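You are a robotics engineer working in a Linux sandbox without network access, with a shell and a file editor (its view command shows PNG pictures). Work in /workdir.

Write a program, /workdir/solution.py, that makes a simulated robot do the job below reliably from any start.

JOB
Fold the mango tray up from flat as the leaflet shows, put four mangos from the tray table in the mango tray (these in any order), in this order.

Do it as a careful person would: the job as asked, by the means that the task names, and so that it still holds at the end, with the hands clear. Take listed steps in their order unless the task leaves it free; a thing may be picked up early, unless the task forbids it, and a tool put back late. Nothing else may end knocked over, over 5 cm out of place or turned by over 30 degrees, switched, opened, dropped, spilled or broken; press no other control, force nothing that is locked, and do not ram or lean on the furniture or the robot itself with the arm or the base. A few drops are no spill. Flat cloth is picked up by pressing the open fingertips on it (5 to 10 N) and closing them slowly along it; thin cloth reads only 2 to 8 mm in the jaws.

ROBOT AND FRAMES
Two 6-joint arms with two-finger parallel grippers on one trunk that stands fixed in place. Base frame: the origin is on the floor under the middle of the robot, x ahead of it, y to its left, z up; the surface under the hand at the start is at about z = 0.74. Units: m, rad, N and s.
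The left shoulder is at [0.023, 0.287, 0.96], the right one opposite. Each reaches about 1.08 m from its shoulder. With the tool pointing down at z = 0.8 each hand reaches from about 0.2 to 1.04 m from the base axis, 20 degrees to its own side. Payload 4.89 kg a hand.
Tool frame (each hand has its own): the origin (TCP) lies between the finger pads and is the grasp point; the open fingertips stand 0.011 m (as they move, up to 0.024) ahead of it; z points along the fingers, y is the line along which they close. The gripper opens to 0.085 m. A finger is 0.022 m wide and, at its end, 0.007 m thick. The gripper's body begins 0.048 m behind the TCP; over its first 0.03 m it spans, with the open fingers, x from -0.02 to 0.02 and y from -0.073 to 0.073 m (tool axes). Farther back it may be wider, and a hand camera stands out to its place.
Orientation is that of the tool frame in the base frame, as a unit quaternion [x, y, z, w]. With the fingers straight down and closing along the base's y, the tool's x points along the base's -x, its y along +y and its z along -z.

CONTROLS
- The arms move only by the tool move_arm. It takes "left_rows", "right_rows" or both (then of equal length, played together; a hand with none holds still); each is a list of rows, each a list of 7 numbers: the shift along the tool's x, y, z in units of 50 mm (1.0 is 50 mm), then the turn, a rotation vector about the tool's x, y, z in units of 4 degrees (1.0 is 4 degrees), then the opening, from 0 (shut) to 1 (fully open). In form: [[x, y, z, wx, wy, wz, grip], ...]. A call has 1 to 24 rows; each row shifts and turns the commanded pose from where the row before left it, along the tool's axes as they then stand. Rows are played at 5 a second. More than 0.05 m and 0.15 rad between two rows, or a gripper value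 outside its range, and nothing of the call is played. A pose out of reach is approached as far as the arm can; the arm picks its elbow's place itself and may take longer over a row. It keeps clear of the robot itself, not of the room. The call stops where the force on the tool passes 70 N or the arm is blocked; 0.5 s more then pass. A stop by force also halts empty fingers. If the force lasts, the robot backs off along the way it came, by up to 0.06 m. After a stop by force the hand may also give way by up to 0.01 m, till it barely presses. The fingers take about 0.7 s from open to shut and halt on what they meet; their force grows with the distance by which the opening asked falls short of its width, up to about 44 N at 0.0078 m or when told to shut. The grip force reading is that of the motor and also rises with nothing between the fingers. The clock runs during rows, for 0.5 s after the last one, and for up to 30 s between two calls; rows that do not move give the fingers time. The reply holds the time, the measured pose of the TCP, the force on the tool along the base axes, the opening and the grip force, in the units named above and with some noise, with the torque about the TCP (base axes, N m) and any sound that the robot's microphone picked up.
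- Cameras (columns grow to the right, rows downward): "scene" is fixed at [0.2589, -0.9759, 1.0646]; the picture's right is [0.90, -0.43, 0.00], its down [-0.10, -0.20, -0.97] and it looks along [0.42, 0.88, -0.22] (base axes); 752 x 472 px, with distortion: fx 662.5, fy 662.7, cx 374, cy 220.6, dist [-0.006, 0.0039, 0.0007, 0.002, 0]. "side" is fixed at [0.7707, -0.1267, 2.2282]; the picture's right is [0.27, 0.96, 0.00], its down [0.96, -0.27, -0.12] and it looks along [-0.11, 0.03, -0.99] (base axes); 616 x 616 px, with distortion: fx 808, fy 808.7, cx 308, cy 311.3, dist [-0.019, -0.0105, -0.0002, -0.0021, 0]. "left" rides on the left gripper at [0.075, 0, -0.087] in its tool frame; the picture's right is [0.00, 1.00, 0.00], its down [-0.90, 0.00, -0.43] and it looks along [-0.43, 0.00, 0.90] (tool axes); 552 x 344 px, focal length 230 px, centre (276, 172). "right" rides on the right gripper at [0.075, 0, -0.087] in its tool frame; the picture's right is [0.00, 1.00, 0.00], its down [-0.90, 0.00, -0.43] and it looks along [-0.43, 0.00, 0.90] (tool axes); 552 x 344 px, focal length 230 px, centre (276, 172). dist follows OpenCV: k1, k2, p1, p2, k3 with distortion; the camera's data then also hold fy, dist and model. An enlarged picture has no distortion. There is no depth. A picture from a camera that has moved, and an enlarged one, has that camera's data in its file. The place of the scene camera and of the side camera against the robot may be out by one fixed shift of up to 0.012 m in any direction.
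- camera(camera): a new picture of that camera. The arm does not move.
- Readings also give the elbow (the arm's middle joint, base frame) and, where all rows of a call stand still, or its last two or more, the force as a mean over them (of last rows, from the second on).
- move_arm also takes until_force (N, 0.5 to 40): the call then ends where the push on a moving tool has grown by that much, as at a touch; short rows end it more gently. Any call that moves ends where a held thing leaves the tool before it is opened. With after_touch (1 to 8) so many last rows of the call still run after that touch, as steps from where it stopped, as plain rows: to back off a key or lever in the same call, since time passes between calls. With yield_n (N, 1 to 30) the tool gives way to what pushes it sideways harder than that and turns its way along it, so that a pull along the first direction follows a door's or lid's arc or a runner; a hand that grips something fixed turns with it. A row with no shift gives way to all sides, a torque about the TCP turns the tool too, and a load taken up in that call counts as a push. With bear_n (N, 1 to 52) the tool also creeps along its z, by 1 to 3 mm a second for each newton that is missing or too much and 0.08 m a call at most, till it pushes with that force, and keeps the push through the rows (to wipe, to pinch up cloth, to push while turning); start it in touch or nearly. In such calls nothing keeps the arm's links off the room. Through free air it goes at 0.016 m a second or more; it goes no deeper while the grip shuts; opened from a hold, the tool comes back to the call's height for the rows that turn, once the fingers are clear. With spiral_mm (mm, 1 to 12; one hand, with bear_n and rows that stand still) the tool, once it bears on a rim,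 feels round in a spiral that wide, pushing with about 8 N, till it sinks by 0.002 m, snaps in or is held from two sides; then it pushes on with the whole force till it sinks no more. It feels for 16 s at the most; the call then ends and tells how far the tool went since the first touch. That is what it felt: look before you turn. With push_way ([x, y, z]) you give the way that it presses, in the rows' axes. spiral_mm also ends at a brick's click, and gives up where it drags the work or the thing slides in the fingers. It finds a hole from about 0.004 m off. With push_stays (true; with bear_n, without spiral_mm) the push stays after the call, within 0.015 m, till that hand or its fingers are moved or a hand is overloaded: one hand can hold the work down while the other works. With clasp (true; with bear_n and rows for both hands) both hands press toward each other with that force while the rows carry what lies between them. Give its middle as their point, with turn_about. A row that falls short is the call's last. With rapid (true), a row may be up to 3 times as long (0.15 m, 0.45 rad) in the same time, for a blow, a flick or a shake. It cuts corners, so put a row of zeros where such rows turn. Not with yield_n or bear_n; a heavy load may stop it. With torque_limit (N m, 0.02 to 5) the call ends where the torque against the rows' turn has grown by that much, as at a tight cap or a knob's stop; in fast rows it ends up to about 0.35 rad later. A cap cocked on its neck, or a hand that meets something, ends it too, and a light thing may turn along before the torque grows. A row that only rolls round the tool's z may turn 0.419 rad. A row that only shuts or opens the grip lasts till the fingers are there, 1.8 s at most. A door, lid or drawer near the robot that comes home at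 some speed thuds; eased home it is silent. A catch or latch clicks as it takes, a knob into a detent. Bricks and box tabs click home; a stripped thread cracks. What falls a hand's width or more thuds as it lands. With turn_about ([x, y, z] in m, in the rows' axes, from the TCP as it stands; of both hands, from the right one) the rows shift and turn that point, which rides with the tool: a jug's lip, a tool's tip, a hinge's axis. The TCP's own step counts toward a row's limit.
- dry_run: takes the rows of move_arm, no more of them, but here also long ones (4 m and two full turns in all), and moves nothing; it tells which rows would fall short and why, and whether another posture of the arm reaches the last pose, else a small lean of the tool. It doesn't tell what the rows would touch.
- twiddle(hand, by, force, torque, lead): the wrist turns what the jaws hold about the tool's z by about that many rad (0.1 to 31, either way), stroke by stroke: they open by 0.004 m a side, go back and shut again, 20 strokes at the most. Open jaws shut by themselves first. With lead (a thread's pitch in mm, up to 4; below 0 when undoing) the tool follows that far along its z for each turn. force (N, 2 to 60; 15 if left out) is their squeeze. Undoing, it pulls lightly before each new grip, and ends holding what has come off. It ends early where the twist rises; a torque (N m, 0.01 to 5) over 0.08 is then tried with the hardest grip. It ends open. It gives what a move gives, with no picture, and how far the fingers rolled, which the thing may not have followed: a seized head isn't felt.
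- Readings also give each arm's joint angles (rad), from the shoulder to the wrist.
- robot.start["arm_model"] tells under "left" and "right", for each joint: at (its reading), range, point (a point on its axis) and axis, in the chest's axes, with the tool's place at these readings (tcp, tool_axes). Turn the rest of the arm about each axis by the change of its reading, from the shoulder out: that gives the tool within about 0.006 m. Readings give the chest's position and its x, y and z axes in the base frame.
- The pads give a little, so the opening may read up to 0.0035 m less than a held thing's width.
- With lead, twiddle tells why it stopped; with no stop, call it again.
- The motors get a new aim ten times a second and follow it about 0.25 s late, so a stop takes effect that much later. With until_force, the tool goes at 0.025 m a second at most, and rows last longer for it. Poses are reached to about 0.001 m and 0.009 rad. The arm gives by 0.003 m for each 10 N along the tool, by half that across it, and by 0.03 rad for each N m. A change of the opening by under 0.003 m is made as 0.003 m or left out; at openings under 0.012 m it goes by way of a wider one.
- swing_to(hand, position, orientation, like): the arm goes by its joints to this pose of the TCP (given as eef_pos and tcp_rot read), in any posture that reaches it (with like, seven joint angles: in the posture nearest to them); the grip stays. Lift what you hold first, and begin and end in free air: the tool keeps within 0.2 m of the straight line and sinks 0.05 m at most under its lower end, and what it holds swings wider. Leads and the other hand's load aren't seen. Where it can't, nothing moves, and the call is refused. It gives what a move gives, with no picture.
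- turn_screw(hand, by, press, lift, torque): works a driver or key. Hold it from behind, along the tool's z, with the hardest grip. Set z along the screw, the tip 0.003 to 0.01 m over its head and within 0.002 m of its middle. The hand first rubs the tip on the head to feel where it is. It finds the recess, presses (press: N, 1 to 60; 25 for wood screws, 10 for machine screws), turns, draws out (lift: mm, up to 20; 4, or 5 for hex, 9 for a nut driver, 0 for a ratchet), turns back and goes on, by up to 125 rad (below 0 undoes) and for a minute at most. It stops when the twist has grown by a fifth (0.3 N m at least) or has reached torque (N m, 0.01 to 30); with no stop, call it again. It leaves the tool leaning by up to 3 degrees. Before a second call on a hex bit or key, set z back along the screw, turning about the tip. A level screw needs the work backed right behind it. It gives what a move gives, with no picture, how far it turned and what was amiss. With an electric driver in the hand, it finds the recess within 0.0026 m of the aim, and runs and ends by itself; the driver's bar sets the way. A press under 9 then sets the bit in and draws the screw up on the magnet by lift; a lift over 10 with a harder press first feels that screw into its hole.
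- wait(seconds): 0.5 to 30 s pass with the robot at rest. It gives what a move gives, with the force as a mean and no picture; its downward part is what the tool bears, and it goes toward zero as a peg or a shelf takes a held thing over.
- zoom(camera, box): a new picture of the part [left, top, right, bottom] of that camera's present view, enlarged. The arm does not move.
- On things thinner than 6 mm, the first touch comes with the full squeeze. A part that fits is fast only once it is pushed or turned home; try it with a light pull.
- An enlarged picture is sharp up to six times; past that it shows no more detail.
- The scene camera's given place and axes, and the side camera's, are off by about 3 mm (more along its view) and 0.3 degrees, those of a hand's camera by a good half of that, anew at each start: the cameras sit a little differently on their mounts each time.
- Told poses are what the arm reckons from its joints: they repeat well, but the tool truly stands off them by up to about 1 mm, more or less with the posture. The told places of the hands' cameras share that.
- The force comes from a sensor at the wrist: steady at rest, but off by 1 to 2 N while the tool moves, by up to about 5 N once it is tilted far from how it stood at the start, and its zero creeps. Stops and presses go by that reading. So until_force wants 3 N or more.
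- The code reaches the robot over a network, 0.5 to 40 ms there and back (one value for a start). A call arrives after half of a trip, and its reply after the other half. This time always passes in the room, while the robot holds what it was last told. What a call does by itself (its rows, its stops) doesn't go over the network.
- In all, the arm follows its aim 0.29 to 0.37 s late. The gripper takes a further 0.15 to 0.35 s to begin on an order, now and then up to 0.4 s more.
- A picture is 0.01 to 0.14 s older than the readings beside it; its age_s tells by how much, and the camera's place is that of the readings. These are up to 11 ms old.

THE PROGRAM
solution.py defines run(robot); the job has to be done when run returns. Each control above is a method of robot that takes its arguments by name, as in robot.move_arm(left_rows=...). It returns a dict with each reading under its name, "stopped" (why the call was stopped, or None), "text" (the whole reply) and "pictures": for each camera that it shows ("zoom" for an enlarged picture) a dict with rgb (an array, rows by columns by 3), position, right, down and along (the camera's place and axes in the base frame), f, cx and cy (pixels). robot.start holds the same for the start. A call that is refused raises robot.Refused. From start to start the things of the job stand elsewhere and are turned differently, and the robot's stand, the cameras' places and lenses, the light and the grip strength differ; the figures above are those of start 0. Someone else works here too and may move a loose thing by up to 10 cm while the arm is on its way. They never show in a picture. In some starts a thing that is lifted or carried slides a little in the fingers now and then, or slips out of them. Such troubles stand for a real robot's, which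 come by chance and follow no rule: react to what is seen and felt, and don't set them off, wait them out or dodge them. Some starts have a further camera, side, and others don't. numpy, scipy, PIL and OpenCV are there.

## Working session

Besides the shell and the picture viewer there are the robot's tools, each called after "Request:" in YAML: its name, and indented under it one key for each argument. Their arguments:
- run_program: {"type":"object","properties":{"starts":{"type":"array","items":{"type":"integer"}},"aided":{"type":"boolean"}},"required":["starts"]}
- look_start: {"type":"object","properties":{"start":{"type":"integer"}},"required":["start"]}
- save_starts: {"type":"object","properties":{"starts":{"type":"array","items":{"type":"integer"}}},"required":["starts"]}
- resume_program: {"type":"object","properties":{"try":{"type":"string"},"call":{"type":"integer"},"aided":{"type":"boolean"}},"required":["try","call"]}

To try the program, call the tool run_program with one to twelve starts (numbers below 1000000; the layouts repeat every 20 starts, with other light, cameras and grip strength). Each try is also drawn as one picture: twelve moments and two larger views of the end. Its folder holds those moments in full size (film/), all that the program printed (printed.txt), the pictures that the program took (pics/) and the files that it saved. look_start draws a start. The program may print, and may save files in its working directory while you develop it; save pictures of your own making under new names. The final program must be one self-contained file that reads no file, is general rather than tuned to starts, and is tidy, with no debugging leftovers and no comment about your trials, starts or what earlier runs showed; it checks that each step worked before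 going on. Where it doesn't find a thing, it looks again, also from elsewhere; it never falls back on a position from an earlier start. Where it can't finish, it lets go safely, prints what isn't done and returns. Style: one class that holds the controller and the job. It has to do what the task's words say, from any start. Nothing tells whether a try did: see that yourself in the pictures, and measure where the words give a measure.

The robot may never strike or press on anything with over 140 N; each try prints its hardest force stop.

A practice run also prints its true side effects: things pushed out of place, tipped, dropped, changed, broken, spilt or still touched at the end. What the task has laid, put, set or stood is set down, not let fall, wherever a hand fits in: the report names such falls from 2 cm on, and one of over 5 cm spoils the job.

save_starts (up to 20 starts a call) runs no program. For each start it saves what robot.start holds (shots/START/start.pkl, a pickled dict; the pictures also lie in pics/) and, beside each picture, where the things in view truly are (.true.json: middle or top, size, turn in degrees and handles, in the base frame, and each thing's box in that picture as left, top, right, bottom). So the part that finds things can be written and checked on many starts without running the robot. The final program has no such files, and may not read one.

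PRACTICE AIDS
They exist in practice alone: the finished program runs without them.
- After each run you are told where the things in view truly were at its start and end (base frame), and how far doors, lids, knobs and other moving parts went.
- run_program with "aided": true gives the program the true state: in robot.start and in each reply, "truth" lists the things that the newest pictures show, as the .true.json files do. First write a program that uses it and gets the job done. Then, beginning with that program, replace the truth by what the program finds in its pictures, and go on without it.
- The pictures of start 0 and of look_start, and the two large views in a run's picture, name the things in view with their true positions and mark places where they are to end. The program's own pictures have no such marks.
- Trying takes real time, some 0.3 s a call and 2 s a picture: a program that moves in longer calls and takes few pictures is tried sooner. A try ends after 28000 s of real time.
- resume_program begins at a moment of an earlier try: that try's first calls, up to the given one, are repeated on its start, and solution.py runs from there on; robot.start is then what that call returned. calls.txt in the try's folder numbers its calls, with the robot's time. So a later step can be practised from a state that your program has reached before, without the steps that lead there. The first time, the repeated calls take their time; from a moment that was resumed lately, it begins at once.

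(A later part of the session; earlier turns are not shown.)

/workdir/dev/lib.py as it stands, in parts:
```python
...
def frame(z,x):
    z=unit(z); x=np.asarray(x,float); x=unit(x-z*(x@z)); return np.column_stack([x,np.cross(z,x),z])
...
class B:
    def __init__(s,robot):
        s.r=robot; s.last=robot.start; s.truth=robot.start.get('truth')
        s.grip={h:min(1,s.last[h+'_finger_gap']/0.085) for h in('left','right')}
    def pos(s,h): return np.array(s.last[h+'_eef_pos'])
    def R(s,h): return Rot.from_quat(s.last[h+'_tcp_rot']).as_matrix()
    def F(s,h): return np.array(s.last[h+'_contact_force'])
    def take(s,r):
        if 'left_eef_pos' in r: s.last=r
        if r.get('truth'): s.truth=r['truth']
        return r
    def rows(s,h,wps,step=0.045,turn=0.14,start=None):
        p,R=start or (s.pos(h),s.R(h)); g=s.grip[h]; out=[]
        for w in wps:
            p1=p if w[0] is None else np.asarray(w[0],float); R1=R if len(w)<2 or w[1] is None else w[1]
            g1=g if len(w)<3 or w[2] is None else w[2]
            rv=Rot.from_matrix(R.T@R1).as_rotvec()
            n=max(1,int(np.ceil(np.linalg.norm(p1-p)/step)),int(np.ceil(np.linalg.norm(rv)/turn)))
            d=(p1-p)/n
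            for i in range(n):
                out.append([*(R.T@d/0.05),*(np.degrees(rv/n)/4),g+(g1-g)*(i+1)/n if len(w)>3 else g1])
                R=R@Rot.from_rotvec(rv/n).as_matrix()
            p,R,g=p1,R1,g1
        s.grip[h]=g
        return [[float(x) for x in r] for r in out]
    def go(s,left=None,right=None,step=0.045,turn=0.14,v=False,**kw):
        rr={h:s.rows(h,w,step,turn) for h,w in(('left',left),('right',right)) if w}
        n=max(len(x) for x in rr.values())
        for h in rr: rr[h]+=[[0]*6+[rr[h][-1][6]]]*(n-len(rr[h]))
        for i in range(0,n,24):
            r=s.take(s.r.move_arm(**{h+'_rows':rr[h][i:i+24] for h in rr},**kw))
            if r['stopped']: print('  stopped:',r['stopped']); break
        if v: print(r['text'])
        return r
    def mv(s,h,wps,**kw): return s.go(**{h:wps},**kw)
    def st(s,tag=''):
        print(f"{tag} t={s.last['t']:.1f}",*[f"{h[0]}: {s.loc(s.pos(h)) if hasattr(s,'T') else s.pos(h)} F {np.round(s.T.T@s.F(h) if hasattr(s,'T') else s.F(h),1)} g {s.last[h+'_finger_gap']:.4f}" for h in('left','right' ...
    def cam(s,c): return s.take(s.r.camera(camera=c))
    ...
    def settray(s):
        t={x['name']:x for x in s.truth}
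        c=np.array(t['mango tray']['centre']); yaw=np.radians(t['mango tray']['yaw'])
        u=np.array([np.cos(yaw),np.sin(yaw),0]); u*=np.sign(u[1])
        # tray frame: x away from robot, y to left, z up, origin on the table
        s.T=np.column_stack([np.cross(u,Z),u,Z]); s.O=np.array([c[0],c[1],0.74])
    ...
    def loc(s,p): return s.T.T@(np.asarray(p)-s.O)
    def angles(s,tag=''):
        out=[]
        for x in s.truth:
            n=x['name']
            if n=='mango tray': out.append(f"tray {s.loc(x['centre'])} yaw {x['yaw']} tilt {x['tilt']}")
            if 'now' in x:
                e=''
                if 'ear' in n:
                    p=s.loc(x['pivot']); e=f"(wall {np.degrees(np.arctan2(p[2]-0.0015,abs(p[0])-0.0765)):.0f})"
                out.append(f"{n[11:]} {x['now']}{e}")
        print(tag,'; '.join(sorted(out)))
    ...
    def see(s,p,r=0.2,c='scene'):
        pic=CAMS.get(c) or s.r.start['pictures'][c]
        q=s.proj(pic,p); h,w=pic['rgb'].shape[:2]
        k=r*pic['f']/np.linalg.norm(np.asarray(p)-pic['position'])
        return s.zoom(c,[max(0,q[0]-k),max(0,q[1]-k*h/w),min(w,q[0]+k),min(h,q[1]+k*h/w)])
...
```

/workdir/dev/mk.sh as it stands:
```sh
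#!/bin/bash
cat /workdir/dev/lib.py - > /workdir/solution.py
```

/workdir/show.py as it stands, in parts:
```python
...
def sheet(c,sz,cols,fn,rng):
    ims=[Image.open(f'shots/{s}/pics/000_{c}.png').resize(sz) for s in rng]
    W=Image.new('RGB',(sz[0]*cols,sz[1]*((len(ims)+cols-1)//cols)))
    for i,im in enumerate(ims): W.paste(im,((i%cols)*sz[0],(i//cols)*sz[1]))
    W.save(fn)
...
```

Request:
run_program:
  starts: [0]
  aided: true

```text
start 0: the program ran to its end; ended at 24 s after 24 calls; force stops 0; side effects: shop tray is still touched; picture: runs/003_start0/film.png
truly, at the start (base frame, m): mango tray middle [0.588, -0.069, 0.741], turned -82.0 degrees; mango middle [0.523, -0.443, 0.765], turned -27.0 degrees; mango tray inside top [0.592, -0.069, 0.743], turned -82.0 degrees; mango middle [0.756, -0.453, 0.765], turned -27.0 degrees; mango middle [0.686, 0.275, 0.765], turned 43.0 degrees; mango middle [0.528, 0.361, 0.765], turned -14.0 degrees; mango tray left outer wall middle [0.563, 0.112, 0.741], turned to 0.0 degrees (shut 90.0, open 0.0); mango tray left wall top middle [0.557, 0.149, 0.741], turned to 0.0 degrees (shut 90.0, open 0.0); mango tray left back ear middle [0.672, 0.124, 0.741], turned to 0.0 degrees (shut 90.0, open 0.0); mango tray left inner wall middle [0.552, 0.186, 0.741], turned to 0.0 degrees (shut 90.0, open 0.0); mango tray right inner wall middle [0.625, -0.325, 0.741], turned to 0.0 degrees (shut 90.0, open 0.0); mango tray right wall top middle [0.619, -0.288, 0.741], turned to 0.0 degrees (shut 90.0, open 0.0); mango tray right outer wall middle [0.614, -0.251, 0.741], turned to 0.0 degrees (shut 90.0, open 0.0); mango tray left front ear middle [0.454, 0.093, 0.741], turned to 0.0 degrees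 (shut 90.0, open 0.0); mango tray right back ear middle [0.722, -0.232, 0.741], turned to 0.0 degrees (shut 90.0, open 0.0); mango tray right front ear middle [0.505, -0.263, 0.741], turned to 0.0 degrees (shut 90.0, open 0.0)
truly, at the end (base frame, m): mango tray middle [0.588, -0.069, 0.741], turned -82.0 degrees; mango middle [0.523, -0.443, 0.765], turned -27.0 degrees; mango tray inside top [0.592, -0.069, 0.743], turned -82.0 degrees; mango middle [0.756, -0.453, 0.765], turned -27.0 degrees; mango middle [0.686, 0.275, 0.765], turned 43.0 degrees; mango middle [0.528, 0.361, 0.765], turned -14.0 degrees; mango tray left wall top middle [0.557, 0.149, 0.742], turned to -0.0 degrees (shut 90.0, open 0.0); mango tray left inner wall middle [0.552, 0.186, 0.742], turned to -0.0 degrees (shut 90.0, open 0.0); mango tray left outer wall middle [0.563, 0.112, 0.742], turned to 0.0 degrees (shut 90.0, open 0.0); mango tray left back ear middle [0.672, 0.124, 0.742], turned to 0.0 degrees (shut 90.0, open 0.0); mango tray back wall middle [0.698, -0.054, 0.742], turned to 0.0 degrees (shut 90.0, open 0.0); mango tray front wall middle [0.478, -0.085, 0.742], turned to 0.0 degrees (shut 90.0, open 0.0); mango tray right outer wall middle [0.614, -0.251, 0.742], turned to 0.0 degrees (shut 90.0, open 0.0); mango tray left front ear middle [0.454, 0.093, 0.742], turned to 0.0 degrees (shut 90.0, open 0.0); mango tray right back ear middle [0.722, -0.232, 0.742], turned to 0.0 degrees (shut 90.0, open 0.0); mango tray right front ear middle [0.505, -0.263, 0.742], turned to 0.0 degrees (shut 90.0, open 0.0)
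truly, parts that move: mango tray left outer wall turns from 90 (shut) to 0 (open) degrees: 0 at the start, 0 to 0 on the way, 0 at the end; mango tray left wall top turns from 90 (shut) to 0 (open) degrees: 0 at the start, 0 to 0 on the way, -0 at the end; mango tray left back ear turns from 90 (shut) to 0 (open) degrees: 0 at the start, 0 to 0 on the way, 0 at the end; mango tray left inner wall turns from 90 (shut) to 0 (open) degrees: 0 at the start, 0 to 0 on the way, -0 at the end; mango tray right inner wall turns from 90 (shut) to 0 (open) degrees: 0 at the start, 0 to 0 on the way, 0 at the end; mango tray right wall top turns from 90 (shut) to 0 (open) degrees: 0 at the start, 0 to 0 on the way, 0 at the end; mango tray right outer wall turns from 90 (shut) to 0 (open) degrees: 0 at the start, 0 to 0 on the way, 0 at the end; mango tray left front ear turns from 90 (shut) to 0 (open) degrees: 0 at the start, 0 to 0 on the way, 0 at the end
s: [[1.0, 0.0, 0.0], [0.0, 1.0, 0.0], [0.0, 0.0, 1.0]]
stopped in row 2 (right hand): the force on the tool changed by as much as was asked; the commanded pose now lies on the row's line, as far along as the tool got
touch t=5.9 l: [0.0303 0.2204 0.07  ] F [ 0.3 -0.5  0.8] g 0.0000 r: [ 0.0005 -0.0498  0.0266] F [0.6 0.1 0.9] g 0.0000
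wait t=7.4 l: [0.0303 0.2204 0.07  ] F [ 0.4 -0.5  0.6] g 0.0000 r: [ 0.0005 -0.0498  0.0266] F [ 0.5 -0.1  0.6] g 0.0000
1mm t=8.2 l: [0.0302 0.2204 0.07  ] F [ 0.4 -0.6  0.8] g 0.0000 r: [ 0.0005 -0.0498  0.0265] F [-0.1 -0.2  2.6] g 0.0000
1mm t=9.1 l: [0.0302 0.2204 0.07  ] F [ 0.4 -0.5  0.9] g 0.0000 r: [ 0.0005 -0.0498  0.0265] F [-0.8 -0.6  4.9] g 0.0000
1mm t=10.0 l: [0.0301 0.2205 0.0701] F [ 0.4 -0.4  0.8] g 0.0000 r: [ 0.0005 -0.0498  0.0264] F [-1.4 -0.6  7.4] g 0.0000
0 t=10.9 l: [0.0301 0.2205 0.0701] F [ 0.3 -0.5  0.7] g 0.0000 r: [ 0.0006 -0.0498  0.0264] F [-1.5 -0.6  7.3] g 0.0000
0 t=11.8 l: [0.0301 0.2205 0.0701] F [ 0.4 -0.5  0.8] g 0.0000 r: [ 0.0006 -0.0498  0.0264] F [-1.3 -0.6  7.6] g 0.0000
  stopped: stopped in row 1 (right hand): the force on the tool changed by as much as was asked; the commanded pose now lies on the row's line, as far along as the tool got
touch 0.25 t=14.7 l: [0.0303 0.2205 0.07  ] F [ 0.2 -0.4  0.9] g 0.0000 r: [ 0.0002 -0.0504  0.0269] F [0.4 0.2 0.8] g 0.0208
  stopped: stopped in row 1 (right hand): the force on the tool changed by as much as was asked; the commanded pose now lies on the row's line, as far along as the tool got
touch 0.50 t=17.7 l: [0.0303 0.2205 0.07  ] F [ 0.2 -0.2  1.4] g 0.0000 r: [ 0.0004 -0.0497  0.025 ] F [0.1 0.2 1.3] g 0.0429
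  stopped: stopped in row 1 (right hand): the force on the tool changed by as much as was asked; the commanded pose now lies on the row's line, as far along as the tool got
touch 0.75 t=20.9 l: [0.0303 0.2205 0.07  ] F [-0.2 -0.4  1.3] g 0.0000 r: [ 0.0001 -0.0498  0.0209] F [-0.1  0.3  1.4] g 0.0640
  stopped: stopped in row 1 (right hand): the force on the tool changed by as much as was asked; the commanded pose now lies on the row's line, as far along as the tool got
touch 1.00 t=24.4 l: [0.0303 0.2205 0.07  ] F [-0.2 -0.5  1.1] g 0.0000 r: [ 0.0003 -0.0499  0.0139] F [-0.2  0.3  1.4] g 0.0851
left hand would fall short: row 5 (row 5: the arm would meet the other arm; short by 0.031 m and 0.0 rad; no clear posture reaches the last pose from here; it does with the tool turned by [-0.262, -0.035, 0.0] rad about the base axes)
```

```bash
cd /workdir; head -c 2500 runs/003_start0/printed.txt; cat runs/003_start0/calls.txt | head -30; ls runs/003_start0/pics | grep png
cat > dev/sheet.py <<'EOF'
import sys,glob
from PIL import Image, ImageDraw
# usage: sheet.py out cols width files...
out,cols,w=sys.argv[1],int(sys.argv[2]),int(sys.argv[3]); fs=sys.argv[4:]
ims=[Image.open(f).convert('RGB') for f in fs]
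h=int(w*0.628)
W=Image.new('RGB',(w*cols,h*((len(ims)+cols-1)//cols)))
for i,(im,f) in enumerate(zip(ims,fs)):
    k=min(w/im.width,h/im.height); im=im.resize((int(im.width*k),int(im.height*k)),Image.LANCZOS)
    ImageDraw.Draw(im).text((3,3),f.split('/')[-1],fill=(255,0,255))
    W.paste(im,((i%cols)*w,(i//cols)*h))
W.save(out)
EOF
python3 dev/sheet.py pics/s.png 2 752 $(ls runs/003_start0/pics/*.png | grep -v 000_)
```

```text
/workdir/runs/003_start0 True
t: 1.8
left_eef_pos: [0.5574, 0.1488, 0.9401]
left_tcp_rot: [-0.07, 0.998, -0.001, -0.001]
left_contact_force: [0.3, -0.1, 0.2]
left_moment: [0.02, 0.02, 0.01]
left_finger_gap: 0.0
left_gripper_force: 36.2
left_joint angles: [0.26, 0.255, 0.0, 1.819, 2.073, 1.569, 0.4]
left_elbow: [0.162, 0.3859, 1.3709]
right_eef_pos: [0.6185, -0.2868, 0.9405]
right_tcp_rot: [-0.07, 0.998, -0.001, -0.002]
right_contact_force: [-0.1, -0.3, -0.2]
right_moment: [0.06, 0.0, 0.0]
right_finger_gap: 0.0
right_gripper_force: 36.0
right_joint angles: [0.0, 0.272, 0.0, 1.794, 2.065, 1.573, -0.141]
right_elbow: [0.174, -0.413, 1.3691]
left joints allow a turn about the tool's z of: [3.316, -2.618]
right joints allow a turn about the tool's z of: [3.142, -2.793]
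chest position: [0.0, 0.0001, 0.9599]
chest axes: [[1.0, 0.0, 0.0], [0.0, 1.0, 0.0], [0.0, 0.0, 1.0]]
1.9394488334655762 dict_keys(['stopped', 'text', 't', 'left_eef_pos', 'left_tcp_rot', 'left_contact_force', 'left_moment', 'left_finger_gap', 'left_gripper_force', 'left_joint angles', 'left_elbow', 'right_eef_pos', 'right_tcp_rot', 'right_contact_force', 'right_moment', 'right_finger_gap', 'right_gripper_force', 'right_joint angles', 'right_elbow', "left joints allow a turn about the tool's z of", "right joints allow a turn about the tool's z of", 'chest position', 'chest axes', 'truth', 'pictures']) dict_keys([])
 t=1.8 l: [0.     0.2199 0.2001] F [ 0.3 -0.1  0.2] g 0.0000 r: [-0.0001 -0.2199  0.2005] F [-0.1 -0.3 -0.2] g 0.0000
 t=3.5 l: [0.0303 0.2206 0.0698] F [ 0.3 -0.5  0.8] g 0.0000 r: [ 0.0005 -0.0496  0.0596] F [ 0.1 -0.2  0.4] g 0.0000
  stopped: stopped in row 2 (right hand): the force on the tool changed by as much as was asked; the commanded pose now lies on the row's line, as far along as the tool got
t: 5.9
left_eef_pos: [0.5873, 0.1535, 0.81]
left_tcp_rot: [-0.071, 0.997, 0.002, 0.003]
left_contact_force: [0.4, -0.4, 0.8]
left_moment: [0.05, 0.06, 0.03]
left_finger_gap: 0.0
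left_gripper_force: 35.2
left_joint angles: [0.241, 0.497, 0.0, 1.876, 2.377, 1.576, 0.382]
left_elbow: [0.255, 0.3651, 1.334]
right_eef_pos: [0.5954, -0.1182, 0.7666]
right_tcp_rot: [-0.07, 0.998, 0.0, 0.002]
right_contact_force: [0.6, 0.2, 0.9]
right_moment: [-0.01, 0.03, 0.0]
right_finger_gap: 0.0
right_gripper_force: 33.5
right_joint angles: [0.293, 0.614, 0.0, 1.824, 2.442, 1.573, 0.154]
right_elbow: [0.293, -0.3418, 1.3071]
right joints allow a turn about the tool's z of: [2.793, -3.142]
chest position: 1 1.8 s move_arm
2 1.8 s camera
3 1.8 s camera
4 3.5 s move_arm
5 3.5 s camera
6 3.5 s camera
7 5.9 s move_arm
8 7.4 s wait
9 8.2 s move_arm
10 9.1 s move_arm
11 10.0 s move_arm
12 10.9 s move_arm
13 11.8 s move_arm
14 11.8 s zoom
15 13.2 s move_arm
16 14.7 s move_arm
17 16.1 s move_arm
18 17.7 s move_arm
19 19.2 s move_arm
20 20.9 s move_arm
21 22.4 s move_arm
22 24.4 s move_arm
23 24.4 s zoom
24 24.5 s dry_run
000_left.png
000_right.png
000_scene.png
000_side.png
002_left.png
003_right.png
005_left.png
006_right.png
016_zoom.png
027_zoom.png
```

View /workdir/pics/s.png

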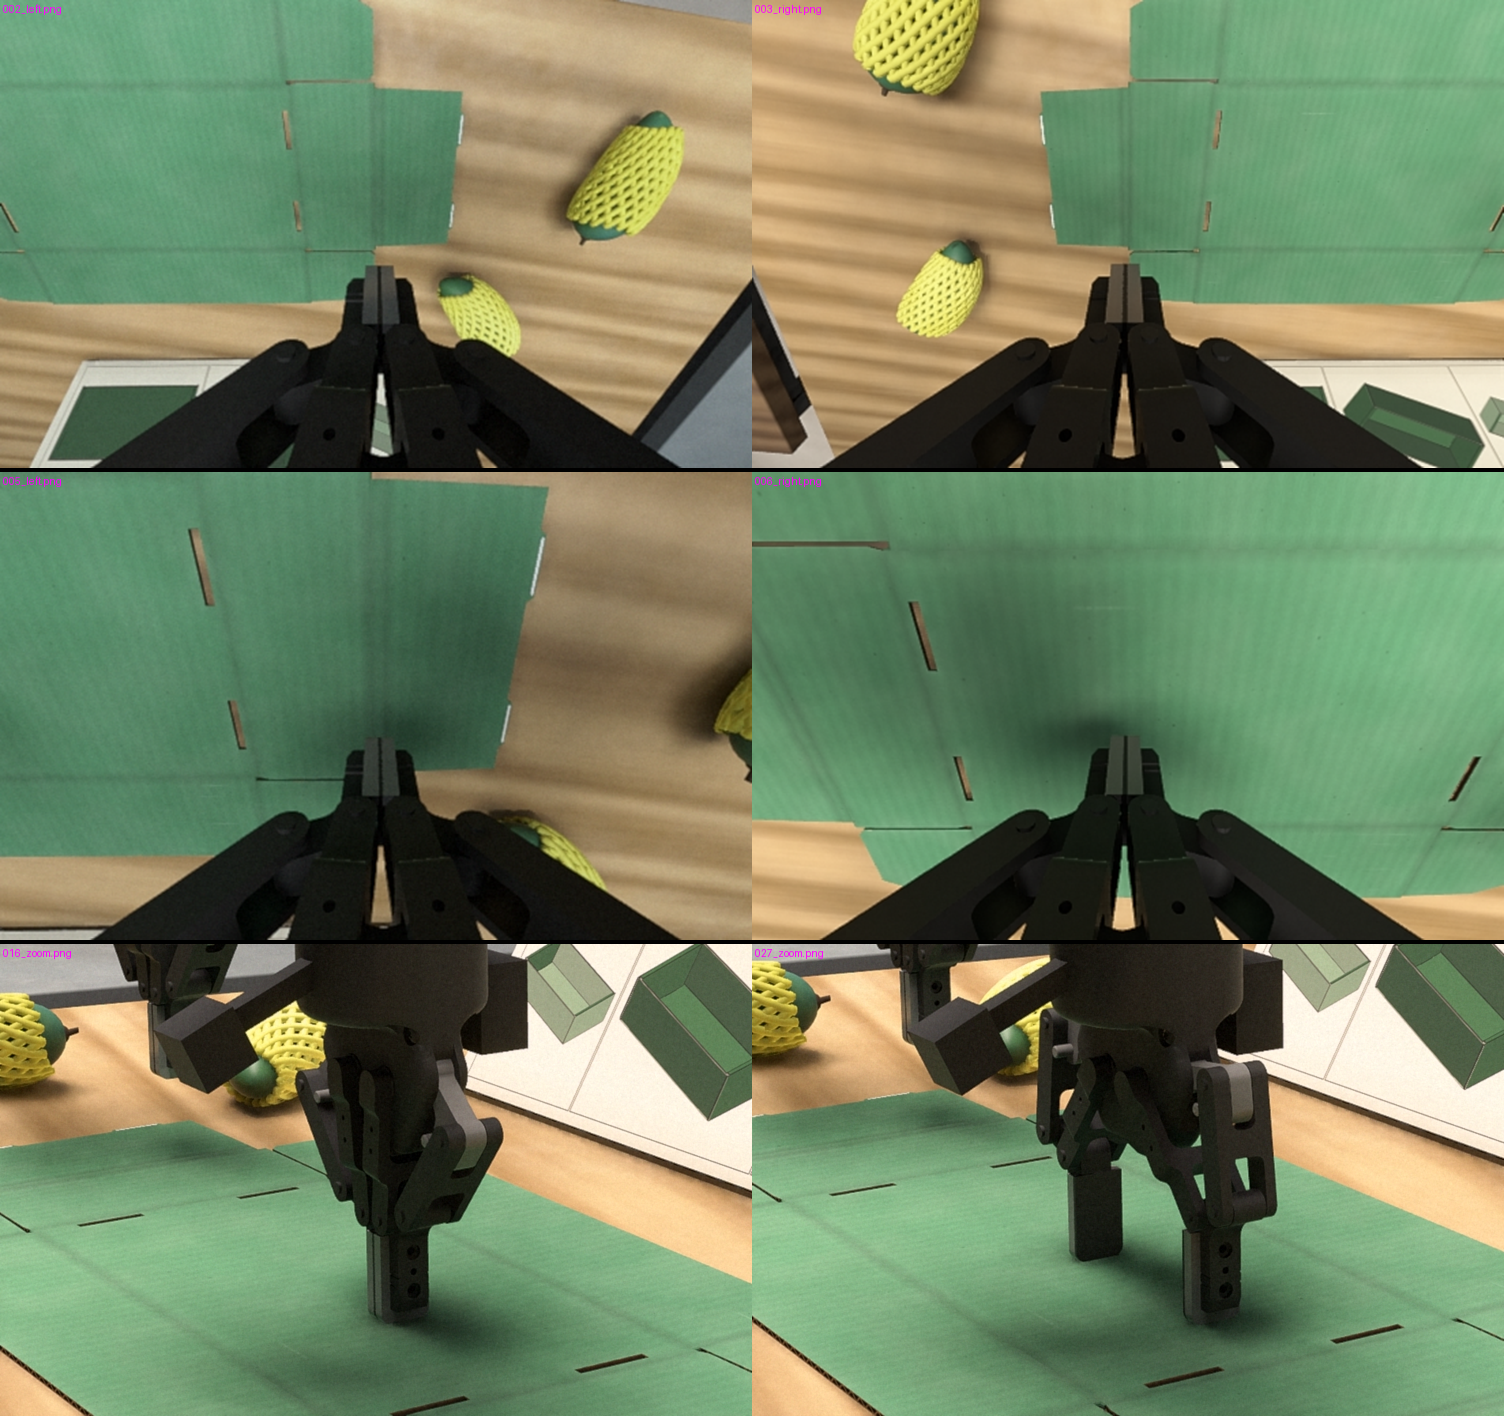

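```bash
cd /workdir; python3 - <<'EOF'
s=open('dev/lib.py').read()
s=s.replace("""        s.grip={h:min(1,""","""        s.cmd={h:(s.pos(h),s.R(h)) for h in('left','right')}
        s.grip={h:min(1,""")
s=s.replace("p,R=start or (s.pos(h),s.R(h)); g=s.grip[h]","p,R=start or s.cmd[h]; g=s.grip[h]")
s=s.replace("        s.grip[h]=g\n","        if not start: s.grip[h]=g; s.cmd[h]=(p,R)\n")
s=s.replace("""            if r['stopped']: print('  stopped:',r['stopped']); break
""","""            if r['stopped']:
                if 'as much as was asked' not in r['stopped']: print('  stopped:',r['stopped'])
                for h in rr: s.sync(h)
                break
""")
s=s.replace("    def mv(s,","""    def sync(s,*hs):
        for h in hs: s.cmd[h]=(s.pos(h),s.R(h))
    def rel(s,h,d,**kw): return s.mv(h,[(s.cmd[h][0]+s.T@np.asarray(d,float),)],**kw)
    def mv(s,""")
s=s.replace("""out.append(f"{n[11:]} {x['now']}{e}")""","""out.append(f"{''.join(w[0] for w in n[11:].split())} {x['now']}{e}")""")
open('dev/lib.py','w').write(s)
EOF
dev/mk.sh <<'EOF'
def run(robot):
    b=B(robot); b.settray()
    X,Y=b.T[:,0],b.T[:,1]
    Rd=frame(-Z,-X)
    b.go(left=[(b.W(-0.175,0.07,0.12),Rd,0.0)],right=[(b.W(0.0,-0.1,0.1),Rd,0.0)])
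    b.go(left=[(b.W(-0.165,0.07,0.035),Rd,0.0)],right=[(b.W(0.0,-0.1,0.035),Rd,0.0)])
    b.rel('right',[0,0,-0.02],until_force=4); b.rel('right',[0,0,-0.009]); b.st('hold')
    b.rel('left',[0,0,-0.02],until_force=3); b.st('table')
    b.rel('left',[0,0,0.0005]); b.st('up')
    b.rel('left',[0.02,0,0],until_force=3); b.st('edge')
    p0=b.loc(b.pos('left'))
    b.rel('left',[0.002,0,0]); b.st('preload')
    L=0.068
    for a in (3,6,10,15,20,30,40,50):
        t=np.radians(a)
        b.mv('left',[(b.W(*(p0+[0.07-L*np.cos(t),0,L*np.sin(t)])),)]); b.st(a)
        if a in(10,30,50): b.see(b.W(-0.1,0.07,0.03),0.12); b.angles()
    b.rel('left',[-0.04,0,0]); b.st('off'); b.see(b.W(-0.1,0.07,0.03),0.12); b.angles()
    robot.wait(seconds=10); b.cam('side'); b.angles()
EOF
cat > dev/last.sh <<'EOF'
#!/bin/bash
# print log of the last run and build a sheet of its pictures
d=$(ls -d /workdir/runs/* | sort | tail -1); echo $d; cat $d/printed.txt | cut -c1-${3:-260}
python3 /workdir/dev/sheet.py /workdir/pics/s.png ${1:-3} ${2:-600} $(ls $d/pics/*.png | grep -v /000_)
EOF
chmod +x dev/last.sh
```

```text
(no output)
```

Request:
run_program:
  starts: [0]
  aided: true

```text
start 0: the program ran to its end; ended at 29 s after 23 calls; force stops 0; side effects: none; picture: runs/004_start0/film.png
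truly, at the start (base frame, m): mango tray middle [0.588, -0.069, 0.741], turned -82.0 degrees; mango middle [0.523, -0.443, 0.765], turned -27.0 degrees; mango tray inside top [0.592, -0.069, 0.743], turned -82.0 degrees; mango middle [0.756, -0.453, 0.765], turned -27.0 degrees; mango middle [0.686, 0.275, 0.765], turned 43.0 degrees; mango middle [0.528, 0.361, 0.765], turned -14.0 degrees; mango tray left outer wall middle [0.563, 0.112, 0.741], turned to 0.0 degrees (shut 90.0, open 0.0); mango tray left wall top middle [0.557, 0.149, 0.741], turned to 0.0 degrees (shut 90.0, open 0.0); mango tray left back ear middle [0.672, 0.124, 0.741], turned to 0.0 degrees (shut 90.0, open 0.0); mango tray left inner wall middle [0.552, 0.186, 0.741], turned to 0.0 degrees (shut 90.0, open 0.0); mango tray right inner wall middle [0.625, -0.325, 0.741], turned to 0.0 degrees (shut 90.0, open 0.0); mango tray right wall top middle [0.619, -0.288, 0.741], turned to 0.0 degrees (shut 90.0, open 0.0); mango tray right outer wall middle [0.614, -0.251, 0.741], turned to 0.0 degrees (shut 90.0, open 0.0); mango tray left front ear middle [0.454, 0.093, 0.741], turned to 0.0 degrees (shut 90.0, open 0.0); mango tray right back ear middle [0.722, -0.232, 0.741], turned to 0.0 degrees (shut 90.0, open 0.0); mango tray right front ear middle [0.505, -0.263, 0.741], turned to 0.0 degrees (shut 90.0, open 0.0)
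truly, at the end (base frame, m): mango tray middle [0.596, -0.069, 0.741], turned -83.0 degrees; mango middle [0.523, -0.443, 0.765], turned -27.0 degrees; mango tray inside top [0.6, -0.069, 0.743], turned -83.0 degrees; mango middle [0.756, -0.453, 0.765], turned -27.0 degrees; mango middle [0.686, 0.275, 0.765], turned 43.0 degrees; mango middle [0.528, 0.361, 0.765], turned -14.0 degrees; mango tray right outer wall middle [0.617, -0.251, 0.742], turned to 0.0 degrees (shut 90.0, open 0.0); mango tray front wall middle [0.485, -0.082, 0.742], turned to 0.0 degrees (shut 90.0, open 0.0); mango tray right wall top middle [0.621, -0.289, 0.742], turned to -0.0 degrees (shut 90.0, open 0.0); mango tray right front ear middle [0.507, -0.261, 0.742], turned to 0.0 degrees (shut 90.0, open 0.0); mango tray right back ear middle [0.725, -0.236, 0.742], turned to 0.0 degrees (shut 90.0, open 0.0); mango tray left front ear middle [0.466, 0.097, 0.742], turned to 0.0 degrees (shut 90.0, open 0.0); mango tray back wall middle [0.706, -0.057, 0.742], turned to 0.0 degrees (shut 90.0, open 0.0); mango tray right inner wall middle [0.625, -0.326, 0.742], turned to -0.0 degrees (shut 90.0, open 0.0); mango tray left outer wall middle [0.575, 0.112, 0.741], turned to 0.0 degrees (shut 90.0, open 0.0); mango tray left wall top middle [0.571, 0.15, 0.741], turned to -0.0 degrees (shut 90.0, open 0.0)
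truly, parts that move: mango tray left outer wall turns from 90 (shut) to 0 (open) degrees: 0 at the start, 0 to 0 on the way, 0 at the end; mango tray left wall top turns from 90 (shut) to 0 (open) degrees: 0 at the start, 0 to 0 on the way, -0 at the end; mango tray left back ear turns from 90 (shut) to 0 (open) degrees: 0 at the start, 0 to 0 on the way, 0 at the end; mango tray left inner wall turns from 90 (shut) to 0 (open) degrees: 0 at the start, 0 to 0 on the way, 0 at the end; mango tray right inner wall turns from 90 (shut) to 0 (open) degrees: 0 at the start, 0 to 0 on the way, -0 at the end; mango tray right wall top turns from 90 (shut) to 0 (open) degrees: 0 at the start, 0 to 0 on the way, -0 at the end; mango tray right outer wall turns from 90 (shut) to 0 (open) degrees: 0 at the start, 0 to 0 on the way, 0 at the end; mango tray left front ear turns from 90 (shut) to 0 (open) degrees: 0 at the start, 0 to 0 on the way, 0 at the end
3  1. ] g 0.0000 r: [-0.     -0.1     0.0264] F [-5.7 -0.7 21.7] g 0.0000
table t=6.9 l: [-0.1652  0.0694  0.0234] F [-0.6  0.1  0.6] g 0.0000 r: [-0.     -0.1     0.0267] F [ 0.3 -0.   1.4] g 0.0000
up t=7.8 l: [-0.1651  0.0693  0.0234] F [-0.6  0.1  0.8] g 0.0000 r: [-0.     -0.1     0.0268] F [0.4 0.  0.8] g 0.0000
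edge t=9.3 l: [-0.1514  0.0695  0.0236] F [-0.3 -0.2  0.1] g 0.0000 r: [-0.0001 -0.1     0.0269] F [ 0.1 -0.  -0.2] g 0.0000
preload t=10.2 l: [-0.1503  0.0697  0.0234] F [-0.4 -0.7 -0.4] g 0.0000 r: [-0.     -0.1     0.0268] F [0.1 0.2 0.1] g 0.0000
3 t=11.0 l: [-0.1497  0.0692  0.0271] F [ 0.1 -0.5 -0.1] g 0.0000 r: [-0.     -0.1     0.0268] F [ 0.2 -0.3 -0.2] g 0.0000
6 t=11.9 l: [-0.1498  0.0693  0.0308] F [ 0.5 -0.4  0.3] g 0.0000 r: [-0.0001 -0.1     0.0269] F [ 0.3 -0.1  0. ] g 0.0000
10 t=12.8 l: [-0.1483  0.0694  0.0353] F [-0.6 -0.4  0.1] g 0.0000 r: [-0.0001 -0.1     0.0269] F [ 0.2 -0.  -0.2] g 0.0000
 bw 0.0; fw 0.0; lfe 0.0(wall 1); low 0.0; lwt -0.0; rbe 0.0(wall 1); rfe 0.0(wall 1); riw -0.0; row 0.0; rwt -0.0; tray [ 0.0079 -0.0011  0.001 ] yaw -83.0 tilt 0
15 t=13.7 l: [-0.1471  0.0697  0.0413] F [ 0.8 -0.5 -0.6] g 0.0000 r: [-0.     -0.1     0.0268] F [-0.2 -0.2 -0.3] g 0.0000
20 t=14.5 l: [-0.1456  0.0699  0.0466] F [ 0.1 -0.3  0.4] g 0.0000 r: [-0.0001 -0.1     0.0269] F [-0.  -0.1 -0.2] g 0.0000
30 t=15.4 l: [-0.1408  0.0694  0.0572] F [ 0.6 -0.2  0.6] g 0.0000 r: [-0.     -0.1     0.0268] F [ 0.2 -0.1 -0.3] g 0.0000
 bw 0.0; fw 0.0; lfe 0.0(wall 1); low 0.0; lwt -0.0; rbe 0.0(wall 1); rfe 0.0(wall 1); riw -0.0; row 0.0; rwt -0.0; tray [ 0.0079 -0.0011  0.001 ] yaw -83.0 tilt 0
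40 t=16.3 l: [-0.1336  0.0697  0.0676] F [-0.1 -0.6  0.1] g 0.0000 r: [-0.0001 -0.1     0.0269] F [-0.  -0.1 -0.1] g 0.0000
50 t=17.2 l: [-0.1257  0.07    0.0754] F [0.2 0.1 0.3] g 0.0000 r: [-0.     -0.1     0.0268] F [ 0.  -0.4  0.2] g 0.0000
 bw 0.0; fw 0.0; lfe 0.0(wall 1); low 0.0; lwt -0.0; rbe 0.0(wall 1); rfe 0.0(wall 1); riw -0.0; row 0.0; rwt -0.0; tray [ 0.0079 -0.0011  0.001 ] yaw -83.0 tilt 0
off t=18.1 l: [-0.1655  0.0699  0.0753] F [0.1 0.1 0.5] g 0.0000 r: [-0.0001 -0.1001  0.0269] F [ 0.  -0.7 -0.1] g 0.0000
 bw 0.0; fw 0.0; lfe 0.0(wall 1); low 0.0; lwt -0.0; rbe 0.0(wall 1); rfe 0.0(wall 1); riw -0.0; row 0.0; rwt -0.0; tray [ 0.0079 -0.0011  0.001 ] yaw -83.0 tilt 0
 bw 0.0; fw 0.0; lfe 0.0(wall 1); low 0.0; lwt -0.0; rbe 0.0(wall 1); rfe 0.0(wall 1); riw -0.0; row 0.0; rwt -0.0; tray [ 0.0079 -0.0011  0.001 ] yaw -83.0 tilt 0
```

```bash
/workdir/dev/last.sh
```

```text
/workdir/runs/004_start0
hold t=5.4 l: [-0.1652  0.0697  0.0352] F [ 0.3 -0.3  1. ] g 0.0000 r: [-0.     -0.1     0.0264] F [-5.7 -0.7 21.7] g 0.0000
table t=6.9 l: [-0.1652  0.0694  0.0234] F [-0.6  0.1  0.6] g 0.0000 r: [-0.     -0.1     0.0267] F [ 0.3 -0.   1.4] g 0.0000
up t=7.8 l: [-0.1651  0.0693  0.0234] F [-0.6  0.1  0.8] g 0.0000 r: [-0.     -0.1     0.0268] F [0.4 0.  0.8] g 0.0000
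edge t=9.3 l: [-0.1514  0.0695  0.0236] F [-0.3 -0.2  0.1] g 0.0000 r: [-0.0001 -0.1     0.0269] F [ 0.1 -0.  -0.2] g 0.0000
preload t=10.2 l: [-0.1503  0.0697  0.0234] F [-0.4 -0.7 -0.4] g 0.0000 r: [-0.     -0.1     0.0268] F [0.1 0.2 0.1] g 0.0000
3 t=11.0 l: [-0.1497  0.0692  0.0271] F [ 0.1 -0.5 -0.1] g 0.0000 r: [-0.     -0.1     0.0268] F [ 0.2 -0.3 -0.2] g 0.0000
6 t=11.9 l: [-0.1498  0.0693  0.0308] F [ 0.5 -0.4  0.3] g 0.0000 r: [-0.0001 -0.1     0.0269] F [ 0.3 -0.1  0. ] g 0.0000
10 t=12.8 l: [-0.1483  0.0694  0.0353] F [-0.6 -0.4  0.1] g 0.0000 r: [-0.0001 -0.1     0.0269] F [ 0.2 -0.  -0.2] g 0.0000
 bw 0.0; fw 0.0; lfe 0.0(wall 1); low 0.0; lwt -0.0; rbe 0.0(wall 1); rfe 0.0(wall 1); riw -0.0; row 0.0; rwt -0.0; tray [ 0.0079 -0.0011  0.001 ] yaw -83.0 tilt 0
15 t=13.7 l: [-0.1471  0.0697  0.0413] F [ 0.8 -0.5 -0.6] g 0.0000 r: [-0.     -0.1     0.0268] F [-0.2 -0.2 -0.3] g 0.0000
20 t=14.5 l: [-0.1456  0.0699  0.0466] F [ 0.1 -0.3  0.4] g 0.0000 r: [-0.0001 -0.1     0.0269] F [-0.  -0.1 -0.2] g 0.0000
30 t=15.4 l: [-0.1408  0.0694  0.0572] F [ 0.6 -0.2  0.6] g 0.0000 r: [-0.     -0.1     0.0268] F [ 0.2 -0.1 -0.3] g 0.0000
 bw 0.0; fw 0.0; lfe 0.0(wall 1); low 0.0; lwt -0.0; rbe 0.0(wall 1); rfe 0.0(wall 1); riw -0.0; row 0.0; rwt -0.0; tray [ 0.0079 -0.0011  0.001 ] yaw -83.0 tilt 0
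40 t=16.3 l: [-0.1336  0.0697  0.0676] F [-0.1 -0.6  0.1] g 0.0000 r: [-0.0001 -0.1     0.0269] F [-0.  -0.1 -0.1] g 0.0000
50 t=17.2 l: [-0.1257  0.07    0.0754] F [0.2 0.1 0.3] g 0.0000 r: [-0.     -0.1     0.0268] F [ 0.  -0.4  0.2] g 0.0000
 bw 0.0; fw 0.0; lfe 0.0(wall 1); low 0.0; lwt -0.0; rbe 0.0(wall 1); rfe 0.0(wall 1); riw -0.0; row 0.0; rwt -0.0; tray [ 0.0079 -0.0011  0.001 ] yaw -83.0 tilt 0
off t=18.1 l: [-0.1655  0.0699  0.0753] F [0.1 0.1 0.5] g 0.0000 r: [-0.0001 -0.1001  0.0269] F [ 0.  -0.7 -0.1] g 0.0000
 bw 0.0; fw 0.0; lfe 0.0(wall 1); low 0.0; lwt -0.0; rbe 0.0(wall 1); rfe 0.0(wall 1); riw -0.0; row 0.0; rwt -0.0; tray [ 0.0079 -0.0011  0.001 ] yaw -83.0 tilt 0
 bw 0.0; fw 0.0; lfe 0.0(wall 1); low 0.0; lwt -0.0; rbe 0.0(wall 1); rfe 0.0(wall 1); riw -0.0; row 0.0; rwt -0.0; tray [ 0.0079 -0.0011  0.001 ] yaw -83.0 tilt 0
```

View /workdir/pics/s.png

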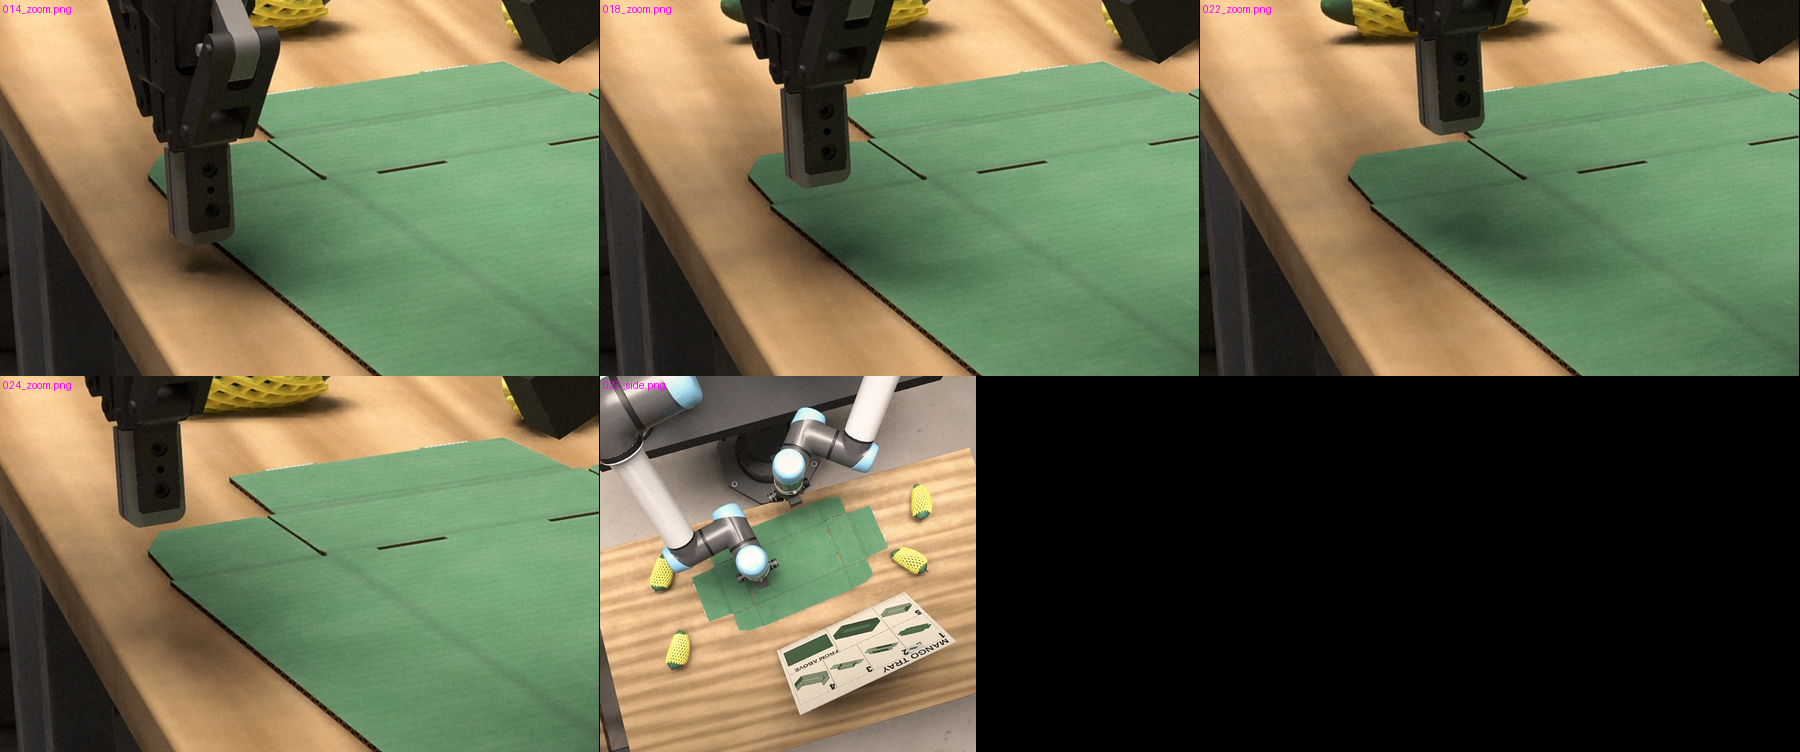

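```bash
cd /workdir; python3 - <<'EOF'
s=open('dev/lib.py').read()
s=s.replace("    def mv(s,","""    def hold(s,h,n=20):
        s.rel(h,[0,0,-0.02],until_force=4)
        r=s.take(s.r.move_arm(**{h+'_rows':[[0]*6+[s.grip[h]]]*6},bear_n=n,push_stays=True)); s.sync(h); return r
    def mv(s,""")
s=s.replace("""    def st(s,tag=''):
        print(f"{tag} t={s.last['t']:.1f}",*[f"{h[0]}: {s.loc(s.pos(h)) if hasattr(s,'T') else s.pos(h)} F {np.round(s.T.T@s.F(h) if hasattr(s,'T') else s.F(h),1)} g {s.last[h+'_finger_gap']:.4f}" for h in('left','right')])""",
"""    def st(s,tag='',hs=('left','right')):
        if isinstance(hs,str): hs=(hs,)
        print(f"{tag}",*[f"{h[0]}: {np.round(s.loc(s.pos(h))*1000,1)} F {np.round(s.T.T@s.F(h),1)} g {s.last[h+'_finger_gap']*1000:.0f}" for h in hs])""")
s=s.replace("""out.append(f"tray {s.loc(x['centre'])} yaw""","""out.append(f"tray {np.round(s.loc(x['centre'])*1000)} yaw""")
s=s.replace("""{x['now']}{e}""","""{x['now']:.0f}{e}""").replace('e=f"(wall {','e=f"(w{')
open('dev/lib.py','w').write(s)
EOF
cat > dev/last.sh <<'EOF'
#!/bin/bash
# build a sheet of the last run's pictures
d=$(ls -d /workdir/runs/* | sort | tail -1); echo $d
python3 /workdir/dev/sheet.py /workdir/pics/s.png ${1:-3} ${2:-500} $(ls $d/pics/*.png | grep -v /000_)
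EOF
dev/mk.sh <<'EOF'
def run(robot):
    b=B(robot); b.settray()
    X,Y=b.T[:,0],b.T[:,1]
    Rd=frame(-Z,-X)
    b.go(left=[(b.W(-0.175,0.07,0.12),Rd,0.0)],right=[(b.W(0.0,-0.1,0.1),Rd,0.0)])
    b.go(left=[(b.W(-0.165,0.07,0.035),Rd,0.0)],right=[(b.W(0.0,-0.1,0.035),Rd,0.0)])
    print(b.hold('right',25)['text'][-200:]); b.st('hold')
    b.rel('left',[0,0,-0.02],until_force=3); b.st('table')
    b.rel('left',[0,0,0.0005]); b.st('up')
    b.rel('left',[0.02,0,0],until_force=3); b.st('edge')
    p0=b.loc(b.pos('left'))
    b.rel('left',[0.002,0,0]); b.st('preload')
    L=0.068
    for a in (3,6,10,15,20,30,40,50):
        t=np.radians(a)
        b.mv('left',[(b.W(*(p0+[0.07-L*np.cos(t),0,L*np.sin(t)])),)]); b.st(a)
        if a in(10,30,50): b.see(b.W(-0.1,0.07,0.03),0.12); b.angles()
    b.rel('left',[-0.04,0,0]); b.st('off'); b.see(b.W(-0.1,0.07,0.03),0.12); b.angles()
    robot.wait(seconds=10); b.cam('side'); b.angles()
EOF
```

```text
(no output)
```

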